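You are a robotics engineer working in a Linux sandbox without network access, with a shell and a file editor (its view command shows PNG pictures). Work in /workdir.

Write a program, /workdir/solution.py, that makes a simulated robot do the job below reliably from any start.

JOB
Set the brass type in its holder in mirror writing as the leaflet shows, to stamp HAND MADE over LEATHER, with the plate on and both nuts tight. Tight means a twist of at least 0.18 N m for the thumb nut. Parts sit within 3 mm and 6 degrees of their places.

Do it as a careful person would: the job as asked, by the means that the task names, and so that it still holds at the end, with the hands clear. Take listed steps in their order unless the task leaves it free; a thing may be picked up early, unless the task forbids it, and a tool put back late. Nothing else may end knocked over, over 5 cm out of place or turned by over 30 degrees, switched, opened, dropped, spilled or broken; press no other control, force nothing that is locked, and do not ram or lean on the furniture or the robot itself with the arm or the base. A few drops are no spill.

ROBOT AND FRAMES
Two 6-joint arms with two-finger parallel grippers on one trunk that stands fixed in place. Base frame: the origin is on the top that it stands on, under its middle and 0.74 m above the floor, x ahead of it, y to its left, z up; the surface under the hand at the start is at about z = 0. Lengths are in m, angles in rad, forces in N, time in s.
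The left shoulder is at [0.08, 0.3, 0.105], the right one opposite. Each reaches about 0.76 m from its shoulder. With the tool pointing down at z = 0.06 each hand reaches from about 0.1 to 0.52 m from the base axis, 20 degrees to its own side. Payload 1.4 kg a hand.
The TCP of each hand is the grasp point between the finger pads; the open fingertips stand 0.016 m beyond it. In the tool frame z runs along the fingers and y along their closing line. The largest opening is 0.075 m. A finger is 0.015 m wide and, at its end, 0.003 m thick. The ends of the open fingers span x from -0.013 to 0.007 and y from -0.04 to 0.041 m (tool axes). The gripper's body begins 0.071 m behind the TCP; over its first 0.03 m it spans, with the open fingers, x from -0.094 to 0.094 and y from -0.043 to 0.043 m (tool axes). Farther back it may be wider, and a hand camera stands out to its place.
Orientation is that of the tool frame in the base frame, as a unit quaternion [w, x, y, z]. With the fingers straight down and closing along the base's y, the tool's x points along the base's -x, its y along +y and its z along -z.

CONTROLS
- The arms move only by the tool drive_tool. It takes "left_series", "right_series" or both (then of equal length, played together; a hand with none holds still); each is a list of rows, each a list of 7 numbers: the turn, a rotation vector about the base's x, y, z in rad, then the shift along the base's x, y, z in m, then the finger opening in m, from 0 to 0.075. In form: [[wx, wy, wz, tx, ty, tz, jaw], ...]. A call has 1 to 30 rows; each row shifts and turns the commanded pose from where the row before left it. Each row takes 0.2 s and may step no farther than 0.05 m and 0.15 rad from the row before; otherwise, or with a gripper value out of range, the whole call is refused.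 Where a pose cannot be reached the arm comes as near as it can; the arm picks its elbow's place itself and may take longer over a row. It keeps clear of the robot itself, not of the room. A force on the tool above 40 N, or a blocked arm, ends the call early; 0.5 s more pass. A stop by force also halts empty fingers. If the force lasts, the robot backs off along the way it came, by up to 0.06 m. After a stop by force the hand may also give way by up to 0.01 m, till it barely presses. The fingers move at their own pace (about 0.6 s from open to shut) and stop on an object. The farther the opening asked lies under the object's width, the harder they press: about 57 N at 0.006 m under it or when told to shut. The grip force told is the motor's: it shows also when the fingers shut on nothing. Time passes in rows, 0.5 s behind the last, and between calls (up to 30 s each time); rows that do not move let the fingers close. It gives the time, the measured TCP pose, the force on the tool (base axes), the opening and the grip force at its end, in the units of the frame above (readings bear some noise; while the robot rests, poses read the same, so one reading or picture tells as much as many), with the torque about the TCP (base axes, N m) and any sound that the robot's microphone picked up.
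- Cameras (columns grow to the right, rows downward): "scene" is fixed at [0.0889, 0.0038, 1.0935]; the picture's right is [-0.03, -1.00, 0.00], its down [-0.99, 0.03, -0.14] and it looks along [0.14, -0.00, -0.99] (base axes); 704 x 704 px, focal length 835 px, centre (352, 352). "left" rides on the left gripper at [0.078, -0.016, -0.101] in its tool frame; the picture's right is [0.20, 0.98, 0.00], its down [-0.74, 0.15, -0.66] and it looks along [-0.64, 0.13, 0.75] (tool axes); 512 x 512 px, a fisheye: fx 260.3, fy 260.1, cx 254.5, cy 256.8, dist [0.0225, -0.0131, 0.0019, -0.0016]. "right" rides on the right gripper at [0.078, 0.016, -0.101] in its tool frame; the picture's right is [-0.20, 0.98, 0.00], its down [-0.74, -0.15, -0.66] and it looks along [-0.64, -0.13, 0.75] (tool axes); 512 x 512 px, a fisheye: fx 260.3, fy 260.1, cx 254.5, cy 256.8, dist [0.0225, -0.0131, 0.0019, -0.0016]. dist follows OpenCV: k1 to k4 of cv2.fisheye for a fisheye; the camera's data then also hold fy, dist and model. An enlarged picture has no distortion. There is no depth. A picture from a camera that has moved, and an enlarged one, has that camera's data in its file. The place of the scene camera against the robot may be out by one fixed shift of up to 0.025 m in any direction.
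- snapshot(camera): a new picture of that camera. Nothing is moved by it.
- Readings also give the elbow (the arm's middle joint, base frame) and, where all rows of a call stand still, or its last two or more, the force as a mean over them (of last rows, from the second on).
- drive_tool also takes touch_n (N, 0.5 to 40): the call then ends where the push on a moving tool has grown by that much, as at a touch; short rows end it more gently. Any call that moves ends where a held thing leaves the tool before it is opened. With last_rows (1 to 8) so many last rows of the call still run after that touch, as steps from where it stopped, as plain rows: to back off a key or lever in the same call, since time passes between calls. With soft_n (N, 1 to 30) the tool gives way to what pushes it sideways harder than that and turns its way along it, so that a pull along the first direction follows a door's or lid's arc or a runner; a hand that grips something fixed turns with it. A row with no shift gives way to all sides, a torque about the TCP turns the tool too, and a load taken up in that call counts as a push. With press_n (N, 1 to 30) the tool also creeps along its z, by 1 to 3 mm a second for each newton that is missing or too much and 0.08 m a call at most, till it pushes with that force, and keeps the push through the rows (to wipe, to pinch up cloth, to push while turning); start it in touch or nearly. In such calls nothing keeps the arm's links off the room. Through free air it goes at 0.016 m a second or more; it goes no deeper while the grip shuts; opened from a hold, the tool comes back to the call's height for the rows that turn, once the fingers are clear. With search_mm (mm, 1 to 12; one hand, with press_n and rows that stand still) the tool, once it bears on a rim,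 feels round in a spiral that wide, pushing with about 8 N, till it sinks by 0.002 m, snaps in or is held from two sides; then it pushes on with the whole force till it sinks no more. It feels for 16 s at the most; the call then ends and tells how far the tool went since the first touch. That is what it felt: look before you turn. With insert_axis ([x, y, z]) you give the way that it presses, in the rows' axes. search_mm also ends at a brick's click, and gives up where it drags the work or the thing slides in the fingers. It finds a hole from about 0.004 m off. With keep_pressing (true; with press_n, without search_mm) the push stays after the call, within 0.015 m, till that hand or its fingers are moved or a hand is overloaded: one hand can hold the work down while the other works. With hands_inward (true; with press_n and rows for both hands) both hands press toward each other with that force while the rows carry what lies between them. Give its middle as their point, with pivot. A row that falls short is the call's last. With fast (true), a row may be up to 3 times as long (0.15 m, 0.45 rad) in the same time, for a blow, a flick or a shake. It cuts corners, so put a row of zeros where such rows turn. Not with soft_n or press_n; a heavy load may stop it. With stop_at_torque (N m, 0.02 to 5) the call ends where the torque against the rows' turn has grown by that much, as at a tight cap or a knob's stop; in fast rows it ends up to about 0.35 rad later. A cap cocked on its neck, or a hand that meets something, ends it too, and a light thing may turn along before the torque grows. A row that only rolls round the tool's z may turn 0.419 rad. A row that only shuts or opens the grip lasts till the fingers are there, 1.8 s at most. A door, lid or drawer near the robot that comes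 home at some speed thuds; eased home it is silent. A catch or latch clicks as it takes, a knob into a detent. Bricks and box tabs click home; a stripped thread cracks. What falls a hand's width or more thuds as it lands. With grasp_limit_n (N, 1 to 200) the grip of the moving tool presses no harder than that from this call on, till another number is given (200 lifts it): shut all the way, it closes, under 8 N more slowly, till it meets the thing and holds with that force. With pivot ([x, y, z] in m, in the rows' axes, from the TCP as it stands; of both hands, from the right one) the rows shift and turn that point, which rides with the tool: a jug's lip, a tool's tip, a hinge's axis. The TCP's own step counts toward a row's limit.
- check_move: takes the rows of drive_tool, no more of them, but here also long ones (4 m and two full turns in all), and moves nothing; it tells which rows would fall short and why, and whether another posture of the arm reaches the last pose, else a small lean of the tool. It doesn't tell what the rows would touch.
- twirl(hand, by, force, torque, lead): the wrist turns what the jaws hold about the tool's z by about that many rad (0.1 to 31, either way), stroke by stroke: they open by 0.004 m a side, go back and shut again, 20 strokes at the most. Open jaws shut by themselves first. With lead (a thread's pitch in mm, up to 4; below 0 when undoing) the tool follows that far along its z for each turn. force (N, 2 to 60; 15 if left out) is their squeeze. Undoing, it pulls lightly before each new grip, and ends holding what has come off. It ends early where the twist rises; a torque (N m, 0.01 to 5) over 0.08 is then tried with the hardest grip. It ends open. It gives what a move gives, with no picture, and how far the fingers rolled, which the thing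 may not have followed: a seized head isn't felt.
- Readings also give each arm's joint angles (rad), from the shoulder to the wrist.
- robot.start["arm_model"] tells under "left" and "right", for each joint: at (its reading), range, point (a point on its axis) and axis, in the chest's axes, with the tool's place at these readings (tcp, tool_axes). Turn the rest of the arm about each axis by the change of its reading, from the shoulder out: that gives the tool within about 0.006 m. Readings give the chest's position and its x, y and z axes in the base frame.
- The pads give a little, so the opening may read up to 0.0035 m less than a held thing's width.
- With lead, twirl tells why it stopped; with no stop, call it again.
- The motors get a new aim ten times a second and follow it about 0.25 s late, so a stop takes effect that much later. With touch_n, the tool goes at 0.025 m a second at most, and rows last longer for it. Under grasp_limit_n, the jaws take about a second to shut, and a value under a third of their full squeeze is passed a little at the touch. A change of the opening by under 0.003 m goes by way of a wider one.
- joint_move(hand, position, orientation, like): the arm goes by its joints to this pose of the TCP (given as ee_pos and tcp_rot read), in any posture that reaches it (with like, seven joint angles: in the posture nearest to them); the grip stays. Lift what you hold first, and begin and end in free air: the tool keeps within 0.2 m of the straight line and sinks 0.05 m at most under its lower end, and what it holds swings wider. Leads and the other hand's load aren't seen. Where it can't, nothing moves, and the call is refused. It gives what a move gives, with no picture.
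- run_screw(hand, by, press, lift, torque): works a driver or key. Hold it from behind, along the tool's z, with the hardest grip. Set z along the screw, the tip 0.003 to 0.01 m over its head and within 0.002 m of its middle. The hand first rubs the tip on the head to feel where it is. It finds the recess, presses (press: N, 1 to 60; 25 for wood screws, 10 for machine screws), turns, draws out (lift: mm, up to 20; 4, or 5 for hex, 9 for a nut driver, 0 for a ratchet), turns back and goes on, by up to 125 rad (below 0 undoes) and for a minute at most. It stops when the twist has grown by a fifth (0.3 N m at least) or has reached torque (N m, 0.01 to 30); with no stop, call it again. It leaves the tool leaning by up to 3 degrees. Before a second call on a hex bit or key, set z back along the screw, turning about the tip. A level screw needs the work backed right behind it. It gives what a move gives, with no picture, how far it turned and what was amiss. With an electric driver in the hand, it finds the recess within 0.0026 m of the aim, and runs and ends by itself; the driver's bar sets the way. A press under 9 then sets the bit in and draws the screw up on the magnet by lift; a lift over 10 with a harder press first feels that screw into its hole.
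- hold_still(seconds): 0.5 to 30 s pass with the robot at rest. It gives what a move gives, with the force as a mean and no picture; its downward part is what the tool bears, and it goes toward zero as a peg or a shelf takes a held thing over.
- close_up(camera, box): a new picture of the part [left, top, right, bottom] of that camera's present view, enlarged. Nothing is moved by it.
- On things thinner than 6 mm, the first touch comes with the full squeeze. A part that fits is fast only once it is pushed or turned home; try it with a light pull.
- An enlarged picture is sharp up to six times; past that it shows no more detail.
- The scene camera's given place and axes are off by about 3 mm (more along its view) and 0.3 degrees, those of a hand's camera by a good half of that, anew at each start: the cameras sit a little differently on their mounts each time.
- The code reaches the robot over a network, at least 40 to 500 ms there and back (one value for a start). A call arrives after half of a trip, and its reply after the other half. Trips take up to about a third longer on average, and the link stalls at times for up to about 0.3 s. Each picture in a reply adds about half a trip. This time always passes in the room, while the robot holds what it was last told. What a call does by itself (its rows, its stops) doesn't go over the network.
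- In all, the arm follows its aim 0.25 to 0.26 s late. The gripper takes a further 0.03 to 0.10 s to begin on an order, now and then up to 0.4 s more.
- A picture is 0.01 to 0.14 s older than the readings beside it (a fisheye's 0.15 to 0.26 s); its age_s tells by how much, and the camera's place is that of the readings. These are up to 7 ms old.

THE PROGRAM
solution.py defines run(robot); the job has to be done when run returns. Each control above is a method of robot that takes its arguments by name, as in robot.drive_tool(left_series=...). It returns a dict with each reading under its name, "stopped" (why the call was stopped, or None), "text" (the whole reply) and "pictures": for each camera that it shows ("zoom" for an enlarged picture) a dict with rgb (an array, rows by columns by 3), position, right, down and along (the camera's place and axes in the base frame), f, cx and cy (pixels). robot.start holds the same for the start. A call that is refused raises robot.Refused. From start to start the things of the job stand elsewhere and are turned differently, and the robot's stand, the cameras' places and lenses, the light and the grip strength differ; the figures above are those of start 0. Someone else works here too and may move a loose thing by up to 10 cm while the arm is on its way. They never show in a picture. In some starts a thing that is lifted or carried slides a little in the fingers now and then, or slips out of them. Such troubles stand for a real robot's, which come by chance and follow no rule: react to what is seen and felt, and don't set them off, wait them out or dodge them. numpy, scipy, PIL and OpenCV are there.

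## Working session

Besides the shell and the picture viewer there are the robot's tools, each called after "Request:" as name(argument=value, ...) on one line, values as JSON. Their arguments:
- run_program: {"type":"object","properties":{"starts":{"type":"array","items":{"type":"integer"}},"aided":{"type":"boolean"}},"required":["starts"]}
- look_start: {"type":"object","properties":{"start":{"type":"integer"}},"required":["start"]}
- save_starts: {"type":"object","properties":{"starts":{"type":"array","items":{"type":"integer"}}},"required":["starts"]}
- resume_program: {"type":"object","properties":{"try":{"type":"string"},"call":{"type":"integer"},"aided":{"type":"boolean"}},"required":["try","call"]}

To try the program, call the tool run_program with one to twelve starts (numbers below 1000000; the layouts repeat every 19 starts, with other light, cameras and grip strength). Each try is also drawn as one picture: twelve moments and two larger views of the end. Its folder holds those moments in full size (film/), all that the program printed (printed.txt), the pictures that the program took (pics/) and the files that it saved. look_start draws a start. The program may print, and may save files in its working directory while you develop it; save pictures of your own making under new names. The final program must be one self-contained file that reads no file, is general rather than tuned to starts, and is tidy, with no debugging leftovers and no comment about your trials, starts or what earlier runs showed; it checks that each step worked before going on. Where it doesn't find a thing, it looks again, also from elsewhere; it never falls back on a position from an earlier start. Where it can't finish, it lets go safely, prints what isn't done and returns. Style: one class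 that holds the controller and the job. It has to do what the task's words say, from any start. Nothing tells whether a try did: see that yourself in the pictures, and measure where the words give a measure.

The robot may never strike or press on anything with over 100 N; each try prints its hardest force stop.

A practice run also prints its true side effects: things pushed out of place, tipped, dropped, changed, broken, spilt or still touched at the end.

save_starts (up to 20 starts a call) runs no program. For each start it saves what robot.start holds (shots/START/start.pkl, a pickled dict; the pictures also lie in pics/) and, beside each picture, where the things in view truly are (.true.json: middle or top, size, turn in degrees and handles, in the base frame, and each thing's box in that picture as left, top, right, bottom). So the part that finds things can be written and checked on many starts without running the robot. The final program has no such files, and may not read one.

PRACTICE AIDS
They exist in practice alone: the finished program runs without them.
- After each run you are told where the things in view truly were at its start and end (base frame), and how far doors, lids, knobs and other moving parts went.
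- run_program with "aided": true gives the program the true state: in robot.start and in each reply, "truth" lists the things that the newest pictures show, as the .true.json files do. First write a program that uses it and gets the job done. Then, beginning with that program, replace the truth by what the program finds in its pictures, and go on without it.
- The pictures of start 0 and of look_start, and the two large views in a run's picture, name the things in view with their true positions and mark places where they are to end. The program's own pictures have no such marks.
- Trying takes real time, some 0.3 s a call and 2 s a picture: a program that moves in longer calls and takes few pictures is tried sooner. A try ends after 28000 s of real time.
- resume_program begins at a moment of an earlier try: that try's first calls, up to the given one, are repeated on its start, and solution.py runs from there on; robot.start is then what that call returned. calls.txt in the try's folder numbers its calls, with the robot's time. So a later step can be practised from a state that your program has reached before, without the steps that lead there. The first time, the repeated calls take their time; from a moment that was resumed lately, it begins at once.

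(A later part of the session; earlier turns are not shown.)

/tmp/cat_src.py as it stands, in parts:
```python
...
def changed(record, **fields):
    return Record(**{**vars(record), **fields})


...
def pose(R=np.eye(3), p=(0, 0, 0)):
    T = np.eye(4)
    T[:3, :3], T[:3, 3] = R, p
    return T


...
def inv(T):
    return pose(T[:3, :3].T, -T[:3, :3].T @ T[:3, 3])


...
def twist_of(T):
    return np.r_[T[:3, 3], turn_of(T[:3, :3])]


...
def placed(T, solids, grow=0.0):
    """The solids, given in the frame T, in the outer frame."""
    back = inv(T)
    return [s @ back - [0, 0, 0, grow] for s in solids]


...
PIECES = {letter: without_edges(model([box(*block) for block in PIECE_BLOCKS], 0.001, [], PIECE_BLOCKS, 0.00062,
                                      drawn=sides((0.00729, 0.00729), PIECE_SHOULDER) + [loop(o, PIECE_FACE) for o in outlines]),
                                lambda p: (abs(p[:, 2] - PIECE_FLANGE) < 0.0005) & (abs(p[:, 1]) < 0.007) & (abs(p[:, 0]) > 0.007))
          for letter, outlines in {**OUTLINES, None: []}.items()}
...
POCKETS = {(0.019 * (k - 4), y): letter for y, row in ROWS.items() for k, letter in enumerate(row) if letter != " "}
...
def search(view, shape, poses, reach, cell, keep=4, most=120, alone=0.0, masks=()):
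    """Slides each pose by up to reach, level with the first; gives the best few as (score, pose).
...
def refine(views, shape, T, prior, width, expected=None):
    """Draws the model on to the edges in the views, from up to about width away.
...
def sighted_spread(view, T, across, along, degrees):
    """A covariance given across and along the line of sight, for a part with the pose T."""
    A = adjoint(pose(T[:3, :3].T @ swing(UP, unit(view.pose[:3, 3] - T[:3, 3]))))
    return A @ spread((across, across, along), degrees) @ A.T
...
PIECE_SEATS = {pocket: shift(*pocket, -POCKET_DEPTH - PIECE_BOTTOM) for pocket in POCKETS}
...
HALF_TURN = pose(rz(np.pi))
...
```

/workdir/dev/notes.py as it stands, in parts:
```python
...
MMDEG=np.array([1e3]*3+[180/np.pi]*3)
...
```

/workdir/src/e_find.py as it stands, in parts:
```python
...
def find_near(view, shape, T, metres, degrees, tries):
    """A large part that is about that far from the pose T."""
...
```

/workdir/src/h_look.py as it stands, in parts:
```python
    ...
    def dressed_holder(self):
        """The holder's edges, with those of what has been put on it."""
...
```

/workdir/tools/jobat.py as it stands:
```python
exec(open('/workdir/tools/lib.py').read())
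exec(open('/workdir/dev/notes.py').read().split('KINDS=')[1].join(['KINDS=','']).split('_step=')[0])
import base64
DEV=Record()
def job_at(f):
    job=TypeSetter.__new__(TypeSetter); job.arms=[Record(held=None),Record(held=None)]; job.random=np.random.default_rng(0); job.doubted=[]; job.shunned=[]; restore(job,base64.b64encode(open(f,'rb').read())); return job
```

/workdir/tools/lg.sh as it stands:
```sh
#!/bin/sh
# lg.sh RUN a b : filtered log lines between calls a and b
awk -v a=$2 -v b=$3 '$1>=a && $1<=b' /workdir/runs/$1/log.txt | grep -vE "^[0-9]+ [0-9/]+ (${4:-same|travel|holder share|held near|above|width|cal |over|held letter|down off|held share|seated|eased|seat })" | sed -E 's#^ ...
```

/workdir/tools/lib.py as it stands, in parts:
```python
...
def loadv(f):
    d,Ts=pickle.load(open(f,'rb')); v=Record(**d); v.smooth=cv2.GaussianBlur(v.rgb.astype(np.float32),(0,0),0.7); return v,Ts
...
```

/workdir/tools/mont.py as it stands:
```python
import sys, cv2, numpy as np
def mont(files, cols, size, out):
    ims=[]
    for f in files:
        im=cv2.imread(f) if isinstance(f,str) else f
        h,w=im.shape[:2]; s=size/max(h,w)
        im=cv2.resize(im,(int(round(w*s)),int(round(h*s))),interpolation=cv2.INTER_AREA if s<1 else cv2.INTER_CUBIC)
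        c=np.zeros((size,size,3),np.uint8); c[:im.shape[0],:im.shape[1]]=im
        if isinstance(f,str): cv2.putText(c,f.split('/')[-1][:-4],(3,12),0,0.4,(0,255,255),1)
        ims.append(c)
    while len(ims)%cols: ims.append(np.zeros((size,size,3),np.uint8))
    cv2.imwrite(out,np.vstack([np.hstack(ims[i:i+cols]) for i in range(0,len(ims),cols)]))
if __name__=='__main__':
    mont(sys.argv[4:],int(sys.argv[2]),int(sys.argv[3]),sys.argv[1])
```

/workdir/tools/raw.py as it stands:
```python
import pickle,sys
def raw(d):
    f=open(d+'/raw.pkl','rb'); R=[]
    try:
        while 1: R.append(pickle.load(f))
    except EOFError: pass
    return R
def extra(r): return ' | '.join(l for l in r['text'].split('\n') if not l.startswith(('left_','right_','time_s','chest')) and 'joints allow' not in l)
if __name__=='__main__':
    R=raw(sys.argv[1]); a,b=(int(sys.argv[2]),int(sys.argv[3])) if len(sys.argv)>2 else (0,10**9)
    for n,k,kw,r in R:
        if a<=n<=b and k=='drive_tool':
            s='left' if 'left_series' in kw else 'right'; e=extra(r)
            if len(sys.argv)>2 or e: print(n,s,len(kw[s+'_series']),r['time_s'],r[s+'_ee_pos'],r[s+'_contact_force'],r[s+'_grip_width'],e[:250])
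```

```bash
cd /workdir && python3 - <<'E'
import glob,re
for d in sorted(glob.glob('runs/02[26]_start*')):
    L=open(d+'/log.txt').read().split('\n'); last='';who='';h=0
    for i,l in enumerate(L):
        p=l.split(' ',2)
        if len(p)<3: continue
        t=p[2]
        if t.startswith('take'): who=' '.join(t.split()[1:3]); at=t[t.index('['):t.index(']')+1]
        if t.startswith('width'): t0=float(p[1].split('/')[0]); last='lift'
        if t.startswith(('seat ','stage')): last=t[:5]
        if t.startswith('slip'):
            m=re.search(r'row (\d+)',t)
            print(d[-11:],p[0],who,at,last,'row',m and m[1],'after %.0f s'%(float(p[1].split('/')[0])-t0),t[t.rindex('['):])
E
```

```text
/022_start5 151 E right [ 0.454 -0.328  0.025] lift row None after 2 s [ 0.456 -0.331  0.083]
/022_start5 231 H right [ 0.489 -0.361  0.025] stage row 14 after 7 s [ 0.441 -0.246  0.091]
/022_start5 360 piece right [ 0.472 -0.318  0.02 ] lift row None after 4 s [ 0.476 -0.32   0.108]
026_start20 449 piece left [0.3   0.32  0.021] stage row 15 after 6 s [0.238 0.279 0.092]
026_start21 115 H right [ 0.256 -0.269  0.025] seat  row 9 after 5 s [ 0.289 -0.155  0.107]
026_start21 159 * left [0.256 0.186 0.025] lift row None after 1 s [0.252 0.186 0.085]
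026_start21 237 A right [ 0.197 -0.23   0.013] seat  row 11 after 6 s [ 0.294 -0.107  0.099]
026_start21 436 piece left [0.514 0.314 0.008] stage row 16 after 8 s [0.3   0.22  0.068]
026_start24 114 H right [ 0.275 -0.344  0.024] lift row None after 1 s [ 0.275 -0.347  0.086]
026_start24 199 E right [ 0.442 -0.33   0.024] lift row 5 after 2 s [ 0.441 -0.333  0.086]
026_start24 324 E right [ 0.401 -0.222  0.025] seat  row 8 after 5 s [ 0.296 -0.078  0.1  ]
026_start24 356 piece right [ 0.27  -0.375  0.021] lift row None after 2 s [ 0.27  -0.389  0.075]
026_start24 406 piece left [ 0.18  -0.104  0.009] stage row 26 after 9 s [0.259 0.13  0.147]
026_start32 93 N left [ 0.358 -0.047  0.025] lift row None after 1 s [ 0.353 -0.048  0.084]
026_start32 113 * left [0.272 0.299 0.024] lift row None after 2 s [0.269 0.294 0.087]
026_start32 226 E left [0.441 0.145 0.025] lift row None after 1 s [0.439 0.147 0.083]
026_start32 477 piece left [0.291 0.186 0.02 ] stage row 27 after 8 s [0.287 0.203 0.083]
```

```bash
cd /workdir && cat > /tmp/b1.py <<'E'
exec(open('/workdir/tools/jobat.py').read())
import re
for d in sorted(glob.glob('/workdir/runs/026_start*')):
    L=open(d+'/log.txt').read().split('\n'); states=sorted(glob.glob(d+'/state*.pkl'))
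    for f in sorted(glob.glob(d+'/v*_blocked.pkl')):
        n=int(f[-16:-12]); job=job_at([s for s in states if int(s[-8:-4])<=n][-1])
        pre=[l.split(' ',2)[2] for l in L if l and l.split()[0].isdigit() and int(l.split()[0])<n]
        seat=[t for t in pre if t.startswith('seat (')][-1]; place=eval(seat[5:seat.index(')')+1]); letter=POCKETS[place]
        ov=[t for t in pre if t.startswith('over')][-1]; ez=[t for t in pre if t.startswith('eased')][-1]
        v,(T,H)=loadv(f)
        fp=refine([v],PIECES[letter],T,sighted_spread(v,T,0.002,0.0002,4),0.001)
        fh=find_near(changed(v,blockers=v.blockers+placed(fp.pose,PIECES[None].solids,0.0007)),job.dressed_holder(),H,0.003,0.7,20)
        S=PIECE_SEATS[place]; 
        if (inv(H)@T)[0,0]<0: S=S@HALF_TURN
        o=lambda H,T: twist_of(pose(S[:3,:3])@inv(H@S)@T@inv(pose(S[:3,:3])))*MMDEG
        print(d[-2:],n,letter,seat[seat.index('pitch'):].replace('side ','s'),ov[ov.index('('):ov.index(')')+1],'read',o(H,T)[:3].round(1),'seen',o(fh.pose,fp.pose).round(1),'ingrip',(twist_of(inv(T)@fp.pose)*MMDEG)[3:].round(0),'%.2f %.2f'%(fp.share,fh.share))
E
python3 /tmp/b1.py | sed 's/  */ /g'
```

```text
19 118 N pitch -0 s1 head -90 (-1, 1) read [-0.6 0. 6.6] seen [ 0.3 0.4 6.5 -0.4 0.8 -0. ] ingrip [-1. 1. 0.] 0.90 0.89
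19 150 * pitch 29 s0 head 90 (1, -1) read [ 6.1 -1.4 7.2] seen [ 7.5 -4.2 7.5 -0.1 -2.8 -1.2] ingrip [ 0. 1. -1.] 0.94 0.95
19 168 D pitch 18 s-0 head 91 (1, -1) read [0.4 1.7 7.8] seen [ 1.5 0.8 8.1 -0.1 -0.8 -1.2] ingrip [-1. -0. -1.] 0.89 0.81
19 186 A pitch 15 s-1 head 90 (1, -1) read [ 3.6 -1.4 6.6] seen [ 3.8 -4.1 8.5 -0.2 -2. -0.2] ingrip [ 1. -1. 0.] 0.85 0.74
19 291 L pitch 28 s-0 head 90 (1, -1) read [ 2.4 -1.9 7.3] seen [ 4.2 -4.4 7.4 -0.6 -1.3 -1.5] ingrip [-0. -0. -1.] 0.94 0.83
19 351 D pitch 30 s0 head 89 (-1, -1) read [0.8 0.3 5.3] seen [ 2.3 -1.5 6.1 -0.4 -1.1 1.2] ingrip [-0. -1. 1.] 0.83 0.75
19 356 D pitch 30 s0 head 89 (-1, 1) read [1.6 4. 5.6] seen [ 1.2 6.3 5.6 0.8 -1.4 1.8] ingrip [-0. -1. 1.] 0.84 0.73
20 91 A pitch -1 s0 head -0 (-1, -1) read [-3.6 -1.6 5.1] seen [-3.8 -0.8 5.1 -0.2 1.6 0.2] ingrip [-0. 1. -0.] 0.86 0.87
20 96 A pitch -1 s0 head -0 (1, -1) read [ 1.2 -0.7 4.8] seen [ 0.6 -0.4 5.1 -0.1 1.3 -0.4] ingrip [-1. 1. -0.] 0.87 0.88
20 181 A pitch 22 s0 head 90 (1, -1) read [ 1.4 -0.1 6.2] seen [ 2. -0.7 6.2 0.1 -1.1 -0.3] ingrip [-0. -0. 0.] 0.81 0.65
20 186 A pitch 22 s0 head 90 (-1, -1) read [2. 0.9 5.2] seen [ 1.1 -0. 6.7 0.6 -1.3 0. ] ingrip [-0. -0. 0.] 0.85 0.69
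22 97 H pitch 0 s-0 head -90 (-1, 1) read [1. 2.1 5.6] seen [ 1.1 1. 6.1 1.9 1.1 -1.3] ingrip [ 1. 0. -1.] 0.92 0.96
22 182 A pitch 20 s-1 head 91 (1, -1) read [ 3.2 -3.1 6.1] seen [ 3.9 -5.8 7. 0.6 -1.3 0.2] ingrip [ 1. -0. 1.] 0.91 0.73
22 187 A pitch 20 s-1 head 91 (1, 1) read [5. 5.2 6.6] seen [ 4.5 7.8 7. 1.5 -1.1 0.9] ingrip [ 1. -0. 0.] 0.89 0.74
22 373 A pitch 28 s0 head -90 (1, -1) read [-1.1 1.5 6. ] seen [-1.4 0.5 6.3 0.8 0.9 -0.7] ingrip [ 0. 1. -0.] 0.87 0.83
22 378 A pitch 28 s0 head -90 (1, 1) read [-0.9 0.6 6.1] seen [-1. -0.5 6.4 0.2 1.5 -0.4] ingrip [ 0. 1. -0.] 0.87 0.83
22 383 A pitch 28 s0 head -90 (-1, 1) read [-2.2 2.6 5.9] seen [-2.1 1.8 6.2 -0.8 -1.6 -0.6] ingrip [-1. -2. -0.] 0.71 0.83
22 391 A pitch 28 s0 head -90 (1, -1) read [-2.5 4. 6.3] seen [-2.4 3. 6.6 1.3 2.2 -0.2] ingrip [0. 1. 0.] 0.86 0.88
22 396 A pitch 28 s0 head -90 (1, 1) read [-1.1 0.4 6. ] seen [-0.7 0.9 6. 0.8 -0.1 -2.1] ingrip [ 1. -0. -2.] 0.71 0.83
24 225 E pitch 7 s1 head 180 (1, 1) read [2.7 3.4 5.6] seen [ 4.6 4.5 6.3 0.5 0. -0.2] ingrip [ 0. -0. -0.] 0.88 0.61
24 246 D pitch 6 s0 head 90 (1, -1) read [ 2.6 -2.2 5.9] seen [ 4.4 -3.7 5.7 -0.9 -0.6 0. ] ingrip [-1. -0. 0.] 0.95 0.79
24 251 D pitch 6 s0 head 90 (-1, -1) read [-1.1 -2.6 5.7] seen [-1.2 -3. 6. -1.3 0. 0.1] ingrip [-1. -0. 0.] 0.93 0.69
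26 232 M pitch 28 s7 head 67 (-1, 1) read [-0.1 -3.9 8.5] seen [-0.8 -3.3 8.6 -1.9 0.5 1. ] ingrip [-0. -0. 1.] 0.89 0.64
26 237 M pitch 28 s7 head 67 (-1, -1) read [-1.3 1.2 8.4] seen [-0.7 0.2 8.4 0.1 0.9 0.6] ingrip [-0. -0. 1.] 0.89 0.65
32 81 H pitch 33 s3 head 139 (1, 1) read [5.4 2.4 5.4] seen [ 6.3 3.1 5.5 0.4 -2.5 0.5] ingrip [-0. 1. 0.] 0.85 0.94
34 107 R pitch 28 s0 head 91 (1, 1) read [-4. -0.7 6.6] seen [-4.6 1.6 6.9 -0.3 1.3 -0.2] ingrip [ 0. 0. -0.] 0.93 0.86
34 112 R pitch 28 s0 head 91 (1, -1) read [-2.7 -2.9 5.6] seen [-3.3 -3.9 6.8 -1.3 1.2 1. ] ingrip [0. 0. 0.] 0.89 0.85
34 183 M pitch 22 s-0 head 2 (1, 1) read [2.5 2.7 5.7] seen [3.7 5.1 5.8 0.6 0.2 1. ] ingrip [-0. 1. 1.] 0.86 0.74
34 188 M pitch 22 s-0 head 2 (-1, -1) read [-4. -2.7 5.6] seen [-2.9 -3.4 5.9 -1.4 1. 0.7] ingrip [-0. 0. 0.] 0.85 0.73
34 286 A pitch 28 s0 head 91 (1, 1) read [-4.9 0.3 6.5] seen [-3.4 2. 8.1 -0.6 1.5 0.4] ingrip [-1. 1. 1.] 0.90 0.68
```

```bash
cd /workdir && F='same|travel|holder share|held near|above|cal |held share|set down|held letter|seated . share [01].[6-9]|over|eased|plate 0|survey|holder \['; for s in 21 32 26; do grep -E "TROUBLE (the fingers|no part|there is no place)" runs/026_start$s/log.txt | cut -d' ' -f1 | while read n; do echo "-- $s"; sh tools/lg.sh 026_start$s $((n-7)) $n "$F" 140 | tail -5; done; done; echo -- 22; sh tools/lg.sh 026_start22 488 540 "$F" 140
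```

```text
-- 21
282 676 relocate None A score 1.05 [ -1.7  -2.   -3.8  -7.8  -3.4 -90.3] 
283 679 home in [-3.3 -1.3 -6.   0.3  0.1  0.3]
284 680 home in [-3.4 -1.6 -6.   0.2  0.1  0.4]
285 682 down off [-3.4 -1.6 -6.   0.2  0.1  0.4]
285 682 TROUBLE the fingers did not get round a piece
-- 21
370 890 relocate None A score 1.12 [-0.  -3.8 -0.4 -0.2  0.1 -0.3] 
371 893 home in [-4.3  0.3 -6.9  0.1 -0.   0.2]
372 895 home in [-3.9  0.7 -6.2  0.1 -0.   0.2]
373 896 down off [-3.9  0.7 -6.1  0.1 -0.   0.2]
373 896 TROUBLE the fingers did not get round a piece
-- 21
491 1208 seat (0.056999999999999995, 0.017) pitch 28 side -0 head 91
498 1222 TROUBLE no part that is needed is found within reach
-- 21
539 1346 stage 0 [0.3   0.204 0.026] tip 19 pitch 47 side -0 head 120
546 1360 relocate D None score 0.79 [  -1.5    2.9   -0.9 -126.5 -127.7    0.6] 
546 1360 TROUBLE no part that is needed is found within reach
-- 21
583 1457 relocate None None score 0.94 [-0.4  0.8 -0.9  0.3 -0.2 -0.2] 
584 1460 home in [ 0.9  1.2 -2.5  0.2 -0.1 -0.2]
585 1462 down off [ 0.1  1.2  0.3 -0.2  0.2  0.1]
586 1463 width 58.0 of 58.4
588 1465 TROUBLE there is no place for a plate as it is held
-- 32
285 634 relocate None * score 0.91 [ 1.5 -1.3 -0.4 -7.7  0.1 -0.1] 
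286 636 home in [-13.    0.3 -23.2  -0.   -0.1   0.3]
287 637 home in [-13.1  -0.1 -23.2  -0.   -0.1   0.3]
288 638 down off [-13.1  -0.1 -23.2  -0.   -0.1   0.3]
288 638 TROUBLE the fingers did not get round a piece
-- 32
301 644 take piece left moves 2 cost 6.37 [0.258 0.316 0.021] tool pitch 37 side -0 head 161
303 676 relocate None * score 0.90 [ 1.6 -1.2 -0.9 -7.4 -0.  -0.2] 
304 679 down off [0.2 0.8 0.6 0.  0.2 0.3]
305 680 width 14.9 of 15.9
307 682 TROUBLE there is no place for a piece as it is held
-- 32
326 732 relocate None * score 0.93 [ 1.3 -1.4 -0.7 -7.4  0.5 -0.4] 
327 735 home in [-13.4  -0.3 -23.1  -0.    0.1   0. ]
328 736 home in [-13.   -0.  -22.5  -0.    0.1   0. ]
329 737 down off [-13.   -0.  -22.5  -0.    0.1   0. ]
329 737 TROUBLE the fingers did not get round a piece
-- 32
344 775 relocate None * score 0.94 [  0.9  -0.6  -0.4   1.2  12.5 179.4] 
345 778 home in [-11.1   0.2 -21.3  -0.3   0.1  -0.2]
346 780 home in [-11.    0.2 -21.2  -0.3   0.1  -0.2]
347 781 down off [-11.    0.2 -21.2  -0.3   0.1  -0.2]
347 781 TROUBLE the fingers did not get round a piece
-- 26
322 874 relocate H H score 1.05 [-2.4 -1.4 -0.4 -0.3  0.3 -1. ] 
323 878 home in [  2.6  -0.5 -13.    0.1   0.1   0. ]
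324 880 home in [  3.2  -0.3 -11.7   0.1   0.2   0.1]
325 882 down off [  3.2  -0.3 -11.6   0.1   0.2   0.1]
325 882 TROUBLE the fingers did not get round a piece
-- 22
488 1106 take piece left moves 2 cost 4.18 [0.213 0.048 0.021] tool pitch 51 side -0 head 151
491 1114 relocate None R score 0.92 [  0.1  -0.3  -0.7   5.7  11.4 179.3] 
491 1114 TROUBLE no part that is needed is found within reach
505 1143 take piece left moves 2 cost 4.71 [0.213 0.048 0.021] tool pitch 37 side -0 head 151
508 1180 relocate None R score 0.98 [  0.5  -0.    0.4   1.8   9.9 179.7] 
508 1180 TROUBLE no part that is needed is found within reach
522 1206 take piece right moves 2 cost 5.23 [0.213 0.048 0.021] tool pitch -24 side 0 head -29
525 1246 relocate None None score 0.98 [-0.4 -0.3 -1.5 -0.7 -0.7  0.2] 
526 1249 home in [ 3.7 -2.3 -0.6  0.1 -0.1  0.1]
527 1251 down off [ 0.8 -1.  -1.   0.4  0.1  0. ]
528 1252 width 15.0 of 15.9
530 1254 stage 0 [ 0.327 -0.362  0.028] tip 26 pitch 47 side 0 head 180
537 1267 relocate None R score 1.07 [  0.7  15.4   3.2   0.3   0.9 179.4] 
537 1267 TROUBLE no part that is needed is found within reach
```

```bash
cd /workdir && for x in "32 283 287" "32 342 346" "21 280 284" "21 368 372" "26 320 324"; do set -- $x; sh tools/lg.sh 026_start$1 $(($2-4)) $3 xx | grep -E "take" | tail -1; python3 tools/raw.py runs/026_start$1 $3 $3 | cut -c1-330;  done; R=runs/026_start; python3 tools/mont.py /tmp/m.png 4 380 ${R}32/s0285_rel.jpg ${R}21/s0282_rel.jpg ${R}21/s0370_rel.jpg ${R}26/s0322_rel.jpg; python3 - <<'E'
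import sys; sys.path.insert(0,'/workdir/tools')
from raw import *
for s,ns in ((32,(286,345)),(21,(283,371)),(26,(323,))):
  for n,k,kw,r in raw('/workdir/runs/026_start%d'%s):
    if n in ns:
        a='left' if 'left_series' in kw else 'right'; print(s,n,r[a+'_joint angles'],r[a+'_contact_force'],r[a+'_torque'],extra(r)[:200])
E
```

```text
283 629 take piece left moves 2 cost 5.30 [0.258 0.316 0.021] tool pitch 37 side -0 head 161
287 left 10 637.3 [0.2513, 0.3289, 0.062] [-0.3, -0.2, 0.5] 0.027 left hand out of reach, approached as far as the arm can: row 2 (row 2: the arm would meet the robot's body; short by 0.003 m and 0.0 rad)
342 743 take piece left moves 2 cost 8.62 [0.258 0.316 0.021] tool pitch 37 side -0 head 161
346 left 10 779.9 [0.2513, 0.3304, 0.0592] [0.6, -0.5, 0.5] 0.027 left hand out of reach, approached as far as the arm can: row 7 (row 7: the arm would meet the robot's body; short by 0.003 m and 0.0 rad)
280 668 take piece right moves 2 cost 5.01 [ 0.234 -0.193  0.021] tool pitch 37 side -1 head -168
284 right 4 680.3 [0.2332, -0.2056, 0.0306] [1.5, -0.4, 0.3] 0.027 
368 883 take piece right moves 2 cost 6.90 [ 0.238 -0.194  0.02 ] tool pitch 37 side -0 head -165
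372 right 4 894.9 [0.2334, -0.2032, 0.031] [-0.4, -0.7, 0.3] 0.027 
320 867 take H right moves 2 cost 5.13 [ 0.189 -0.3    0.012] tool pitch -24 side 0 head -137
324 right 6 879.6 [0.1851, -0.2962, 0.0411] [-0.5, -0.2, 0.5] 0.0271 
32 286 [-0.243, -0.616, 0.0, 2.531, 0.759, 1.333, -0.527] [-0.3, -0.2, 0.7] [0.03, 0.04, 0.05] left hand out of reach, approached as far as the arm can: row 5 (row 5: the arm would meet the robot's body; short by 0.007 m and 0.0 rad)
32 345 [-0.246, -0.611, 0.0, 2.539, 0.749, 1.339, -0.518] [0.6, 0.7, 0.3] [0.0, 0.04, -0.05] left hand out of reach, approached as far as the arm can: row 5 (row 5: the arm would meet the robot's body; short by 0.007 m and 0.0 rad)
21 283 [0.592, -0.663, 0.0, 2.705, 0.536, 1.761, 0.318] [0.4, -0.4, 0.7] [0.02, -0.02, -0.03] right hand out of reach, approached as far as the arm can: row 6 (row 6: the arm would meet the robot's body; short by 0.007 m and 0.0 rad)
21 371 [0.585, -0.667, 0.0, 2.702, 0.531, 1.74, 0.297] [-0.4, -0.2, 1.4] [0.03, -0.01, 0.01] right hand out of reach, approached as far as the arm can: row 6 (row 6: the arm would meet the robot's body; short by 0.008 m and 0.0 rad)
26 323 [0.304, -0.166, 0.0, 2.377, 1.133, 1.667, -0.408] [0.0, -0.9, 0.5] [0.0, 0.05, 0.0] right hand out of reach, approached as far as the arm can: row 6 (row 6: the arm would meet the robot's body; short by 0.004 m and 0.0 rad)
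```

View /tmp/m.png

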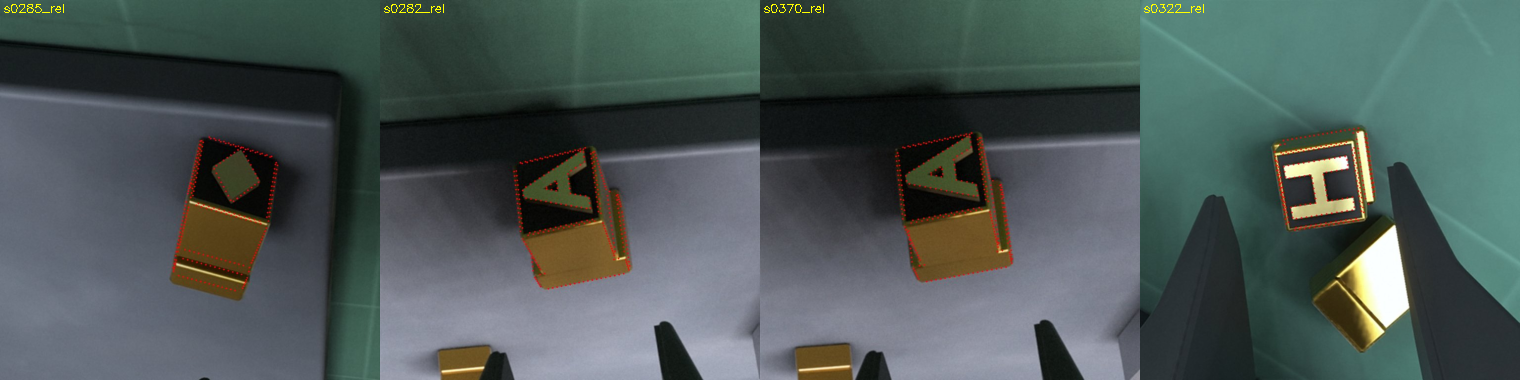

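```bash
cd /workdir && sh tools/lg.sh 026_start21 578 589 travel; sh tools/lg.sh 026_start34 383 389 travel; sh tools/lg.sh 026_start32 305 307 travel; sh tools/lg.sh 026_start21 486 500 travel; sh tools/lg.sh 026_start21 539 566 'travel|survey|same|held'; R=runs/026_start; python3 tools/mont.py /tmp/m.png 4 380 ${R}21/s0588_held.jpg ${R}34/s0389_held.jpg ${R}32/s0307_held.jpg ${R}21/s0546_rel.jpg
```

```text
578 1439 holder share 0.69 300 [-0.56  0.15  0.81  0.4  -0.04 -0.07]
578 1439 seated N share 0.89 [ 0.14 -0.04  0.   -0.37 -0.01 -0.06] 0.97 N 0.97
578 1439 seated A share 0.97 [ 0.64  0.01  0.   -0.28  0.14  0.33] 0.97 A 0.97
578 1439 seated H share 1.00 [-0.02 -0.   -0.   -0.29  0.23  0.2 ] 0.96 H 0.96
578 1439 seated E share 0.93 [-0.08 -0.14 -0.   -0.6   0.54  0.15] 0.98 E 0.98
578 1439 seated L share 0.93 [ 0.78 -0.61  0.02 -0.56  0.17 -0.42] 0.98 L 0.98
578 1439 seated * share 0.95 [ 0.83 -0.13  0.02 -0.58 -0.11 -0.27] 0.97 * 0.97
580 1448 take plate right moves 1 cost 1.38 [0.427 0.015 0.027] tool pitch 29 side -0 head -90
583 1457 relocate None None score 0.94 [-0.4  0.8 -0.9  0.3 -0.2 -0.2] 
584 1460 home in [ 0.9  1.2 -2.5  0.2 -0.1 -0.2]
585 1462 down off [ 0.1  1.2  0.3 -0.2  0.2  0.1]
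586 1463 width 58.0 of 58.4
588 1465 held near 0.87
588 1465 held share 0.87 n 619 [ 1.56  1.16  2.91 -0.3  -0.08 -0.03] y 1.16
588 1465 TROUBLE there is no place for a plate as it is held
383 756 holder share 0.59 296 [ 1.41 -3.4  -4.78 -1.59 -0.38  0.43]
383 756 seated N share 0.88 [-0.38  0.29  0.03  0.67  0.74 -0.59] 0.94 N 0.94
383 756 seated A share 0.91 [ 0.01  0.07  0.    0.38  0.37 -0.59] 0.95 A 0.95
383 756 seated H share 1.00 [ 0.75  0.63 -0.    0.12  0.01  0.22] 0.94 H 0.94
383 756 seated E share 0.93 [-0.07  0.08  0.    0.39  0.18  0.15] 0.97 E 0.97
383 756 seated L share 0.90 [ 0.26  0.39 -0.    0.19  0.74  0.25] 0.96 L 0.96
383 756 seated * share 0.98 [ 0.3   0.29 -0.01 -0.43 -0.31  0.14] 0.97 * 0.97
383 756 take plate left moves 1 cost 1.00 [ 0.365 -0.053  0.027] tool pitch 29 side 0 head 90
385 762 relocate None None score 0.96 [ 0.5 -1.   0.3  0.1  0.4 -0. ] 
386 765 down off [ 1.1 -0.4  1.7  0.2  0.  -0.1]
387 766 width 57.9 of 58.4
389 768 held near 0.92
389 768 held share 0.92 n 620 [-0.61 -0.01  1.27 -0.16  0.24 -0.12] y 0.01
389 768 TROUBLE there is no place for a plate as it is held
305 680 width 14.9 of 15.9
307 682 held near 0.71
307 682 held share 0.92 n 192 [ 0.08  1.55  0.33  5.59  0.29 -0.02] y -0.08
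307 682 held letter * * 0.92
307 682 TROUBLE there is no place for a piece as it is held
487 1202 relocate A A score 1.15 [ 1.8 -0.7 -0.8 -1.1 -1.4 -0.2] 
487 1202 above -0.6 moved [ 1.1 -0.8 -0.1]
488 1205 down off [ 0.5 -1.5  0.7  0.2  0.2  0.2]
489 1206 width 14.8 of 15.9
491 1208 held near 0.86
491 1208 held share 0.86 n 233 [-0.14 -0.18 -0.31 -0.01  0.27 -0.01] y -0.18
491 1208 held letter A T 0.56
491 1208 seat (0.056999999999999995, 0.017) pitch 28 side -0 head 91
493 1212 same 0.88 of 0.86 [-0.01  0.02 -0.01  0.05 -0.02 -0.02]
493 1212 holder share 0.73 251 [ 0.61 -0.04 -0.97 -0.06 -0.6  -0.15]
494 1215 over [ 0.2 -0.9 10.5] (1, 1) 0.0023
495 1219 eased [ 0.7 -0.6  0.3]
498 1222 holder share 0.69 367 [-0.42  0.62  0.51 -0.32  0.24  0.16]
498 1222 seated A share 0.95 [ 0.56  0.16  0.01  0.41 -0.18  0.09] 0.95 A 0.95
498 1222 TROUBLE no part that is needed is found within reach
539 1346 stage 0 [0.3   0.204 0.026] tip 19 pitch 47 side -0 head 120
543 1357 set down at [-2.6  0.6  1.3 -0.  -0.9  0.4]
546 1360 relocate D None score 0.79 [  -1.5    2.9   -0.9 -126.5 -127.7    0.6] 
546 1360 above -0.1 moved [ 1.6  3.  -0.7]
546 1360 TROUBLE no part that is needed is found within reach
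559 1370 take D left moves 1 cost 1.71 [0.301 0.207 0.024] tool pitch 21 side 1 head 119
561 1407 relocate D D score 1.15 [-0.8 -1.   0.6 -1.5 -0.2  0.7] 
561 1407 above 0.5 moved [-1.  -0.1  0.1]
562 1410 down off [ 0.5  0.4  0.5  0.   0.  -0. ]
563 1411 width 14.9 of 15.9
565 1413 seat (-0.056999999999999995, 0.017) pitch 21 side -1 head 91
```

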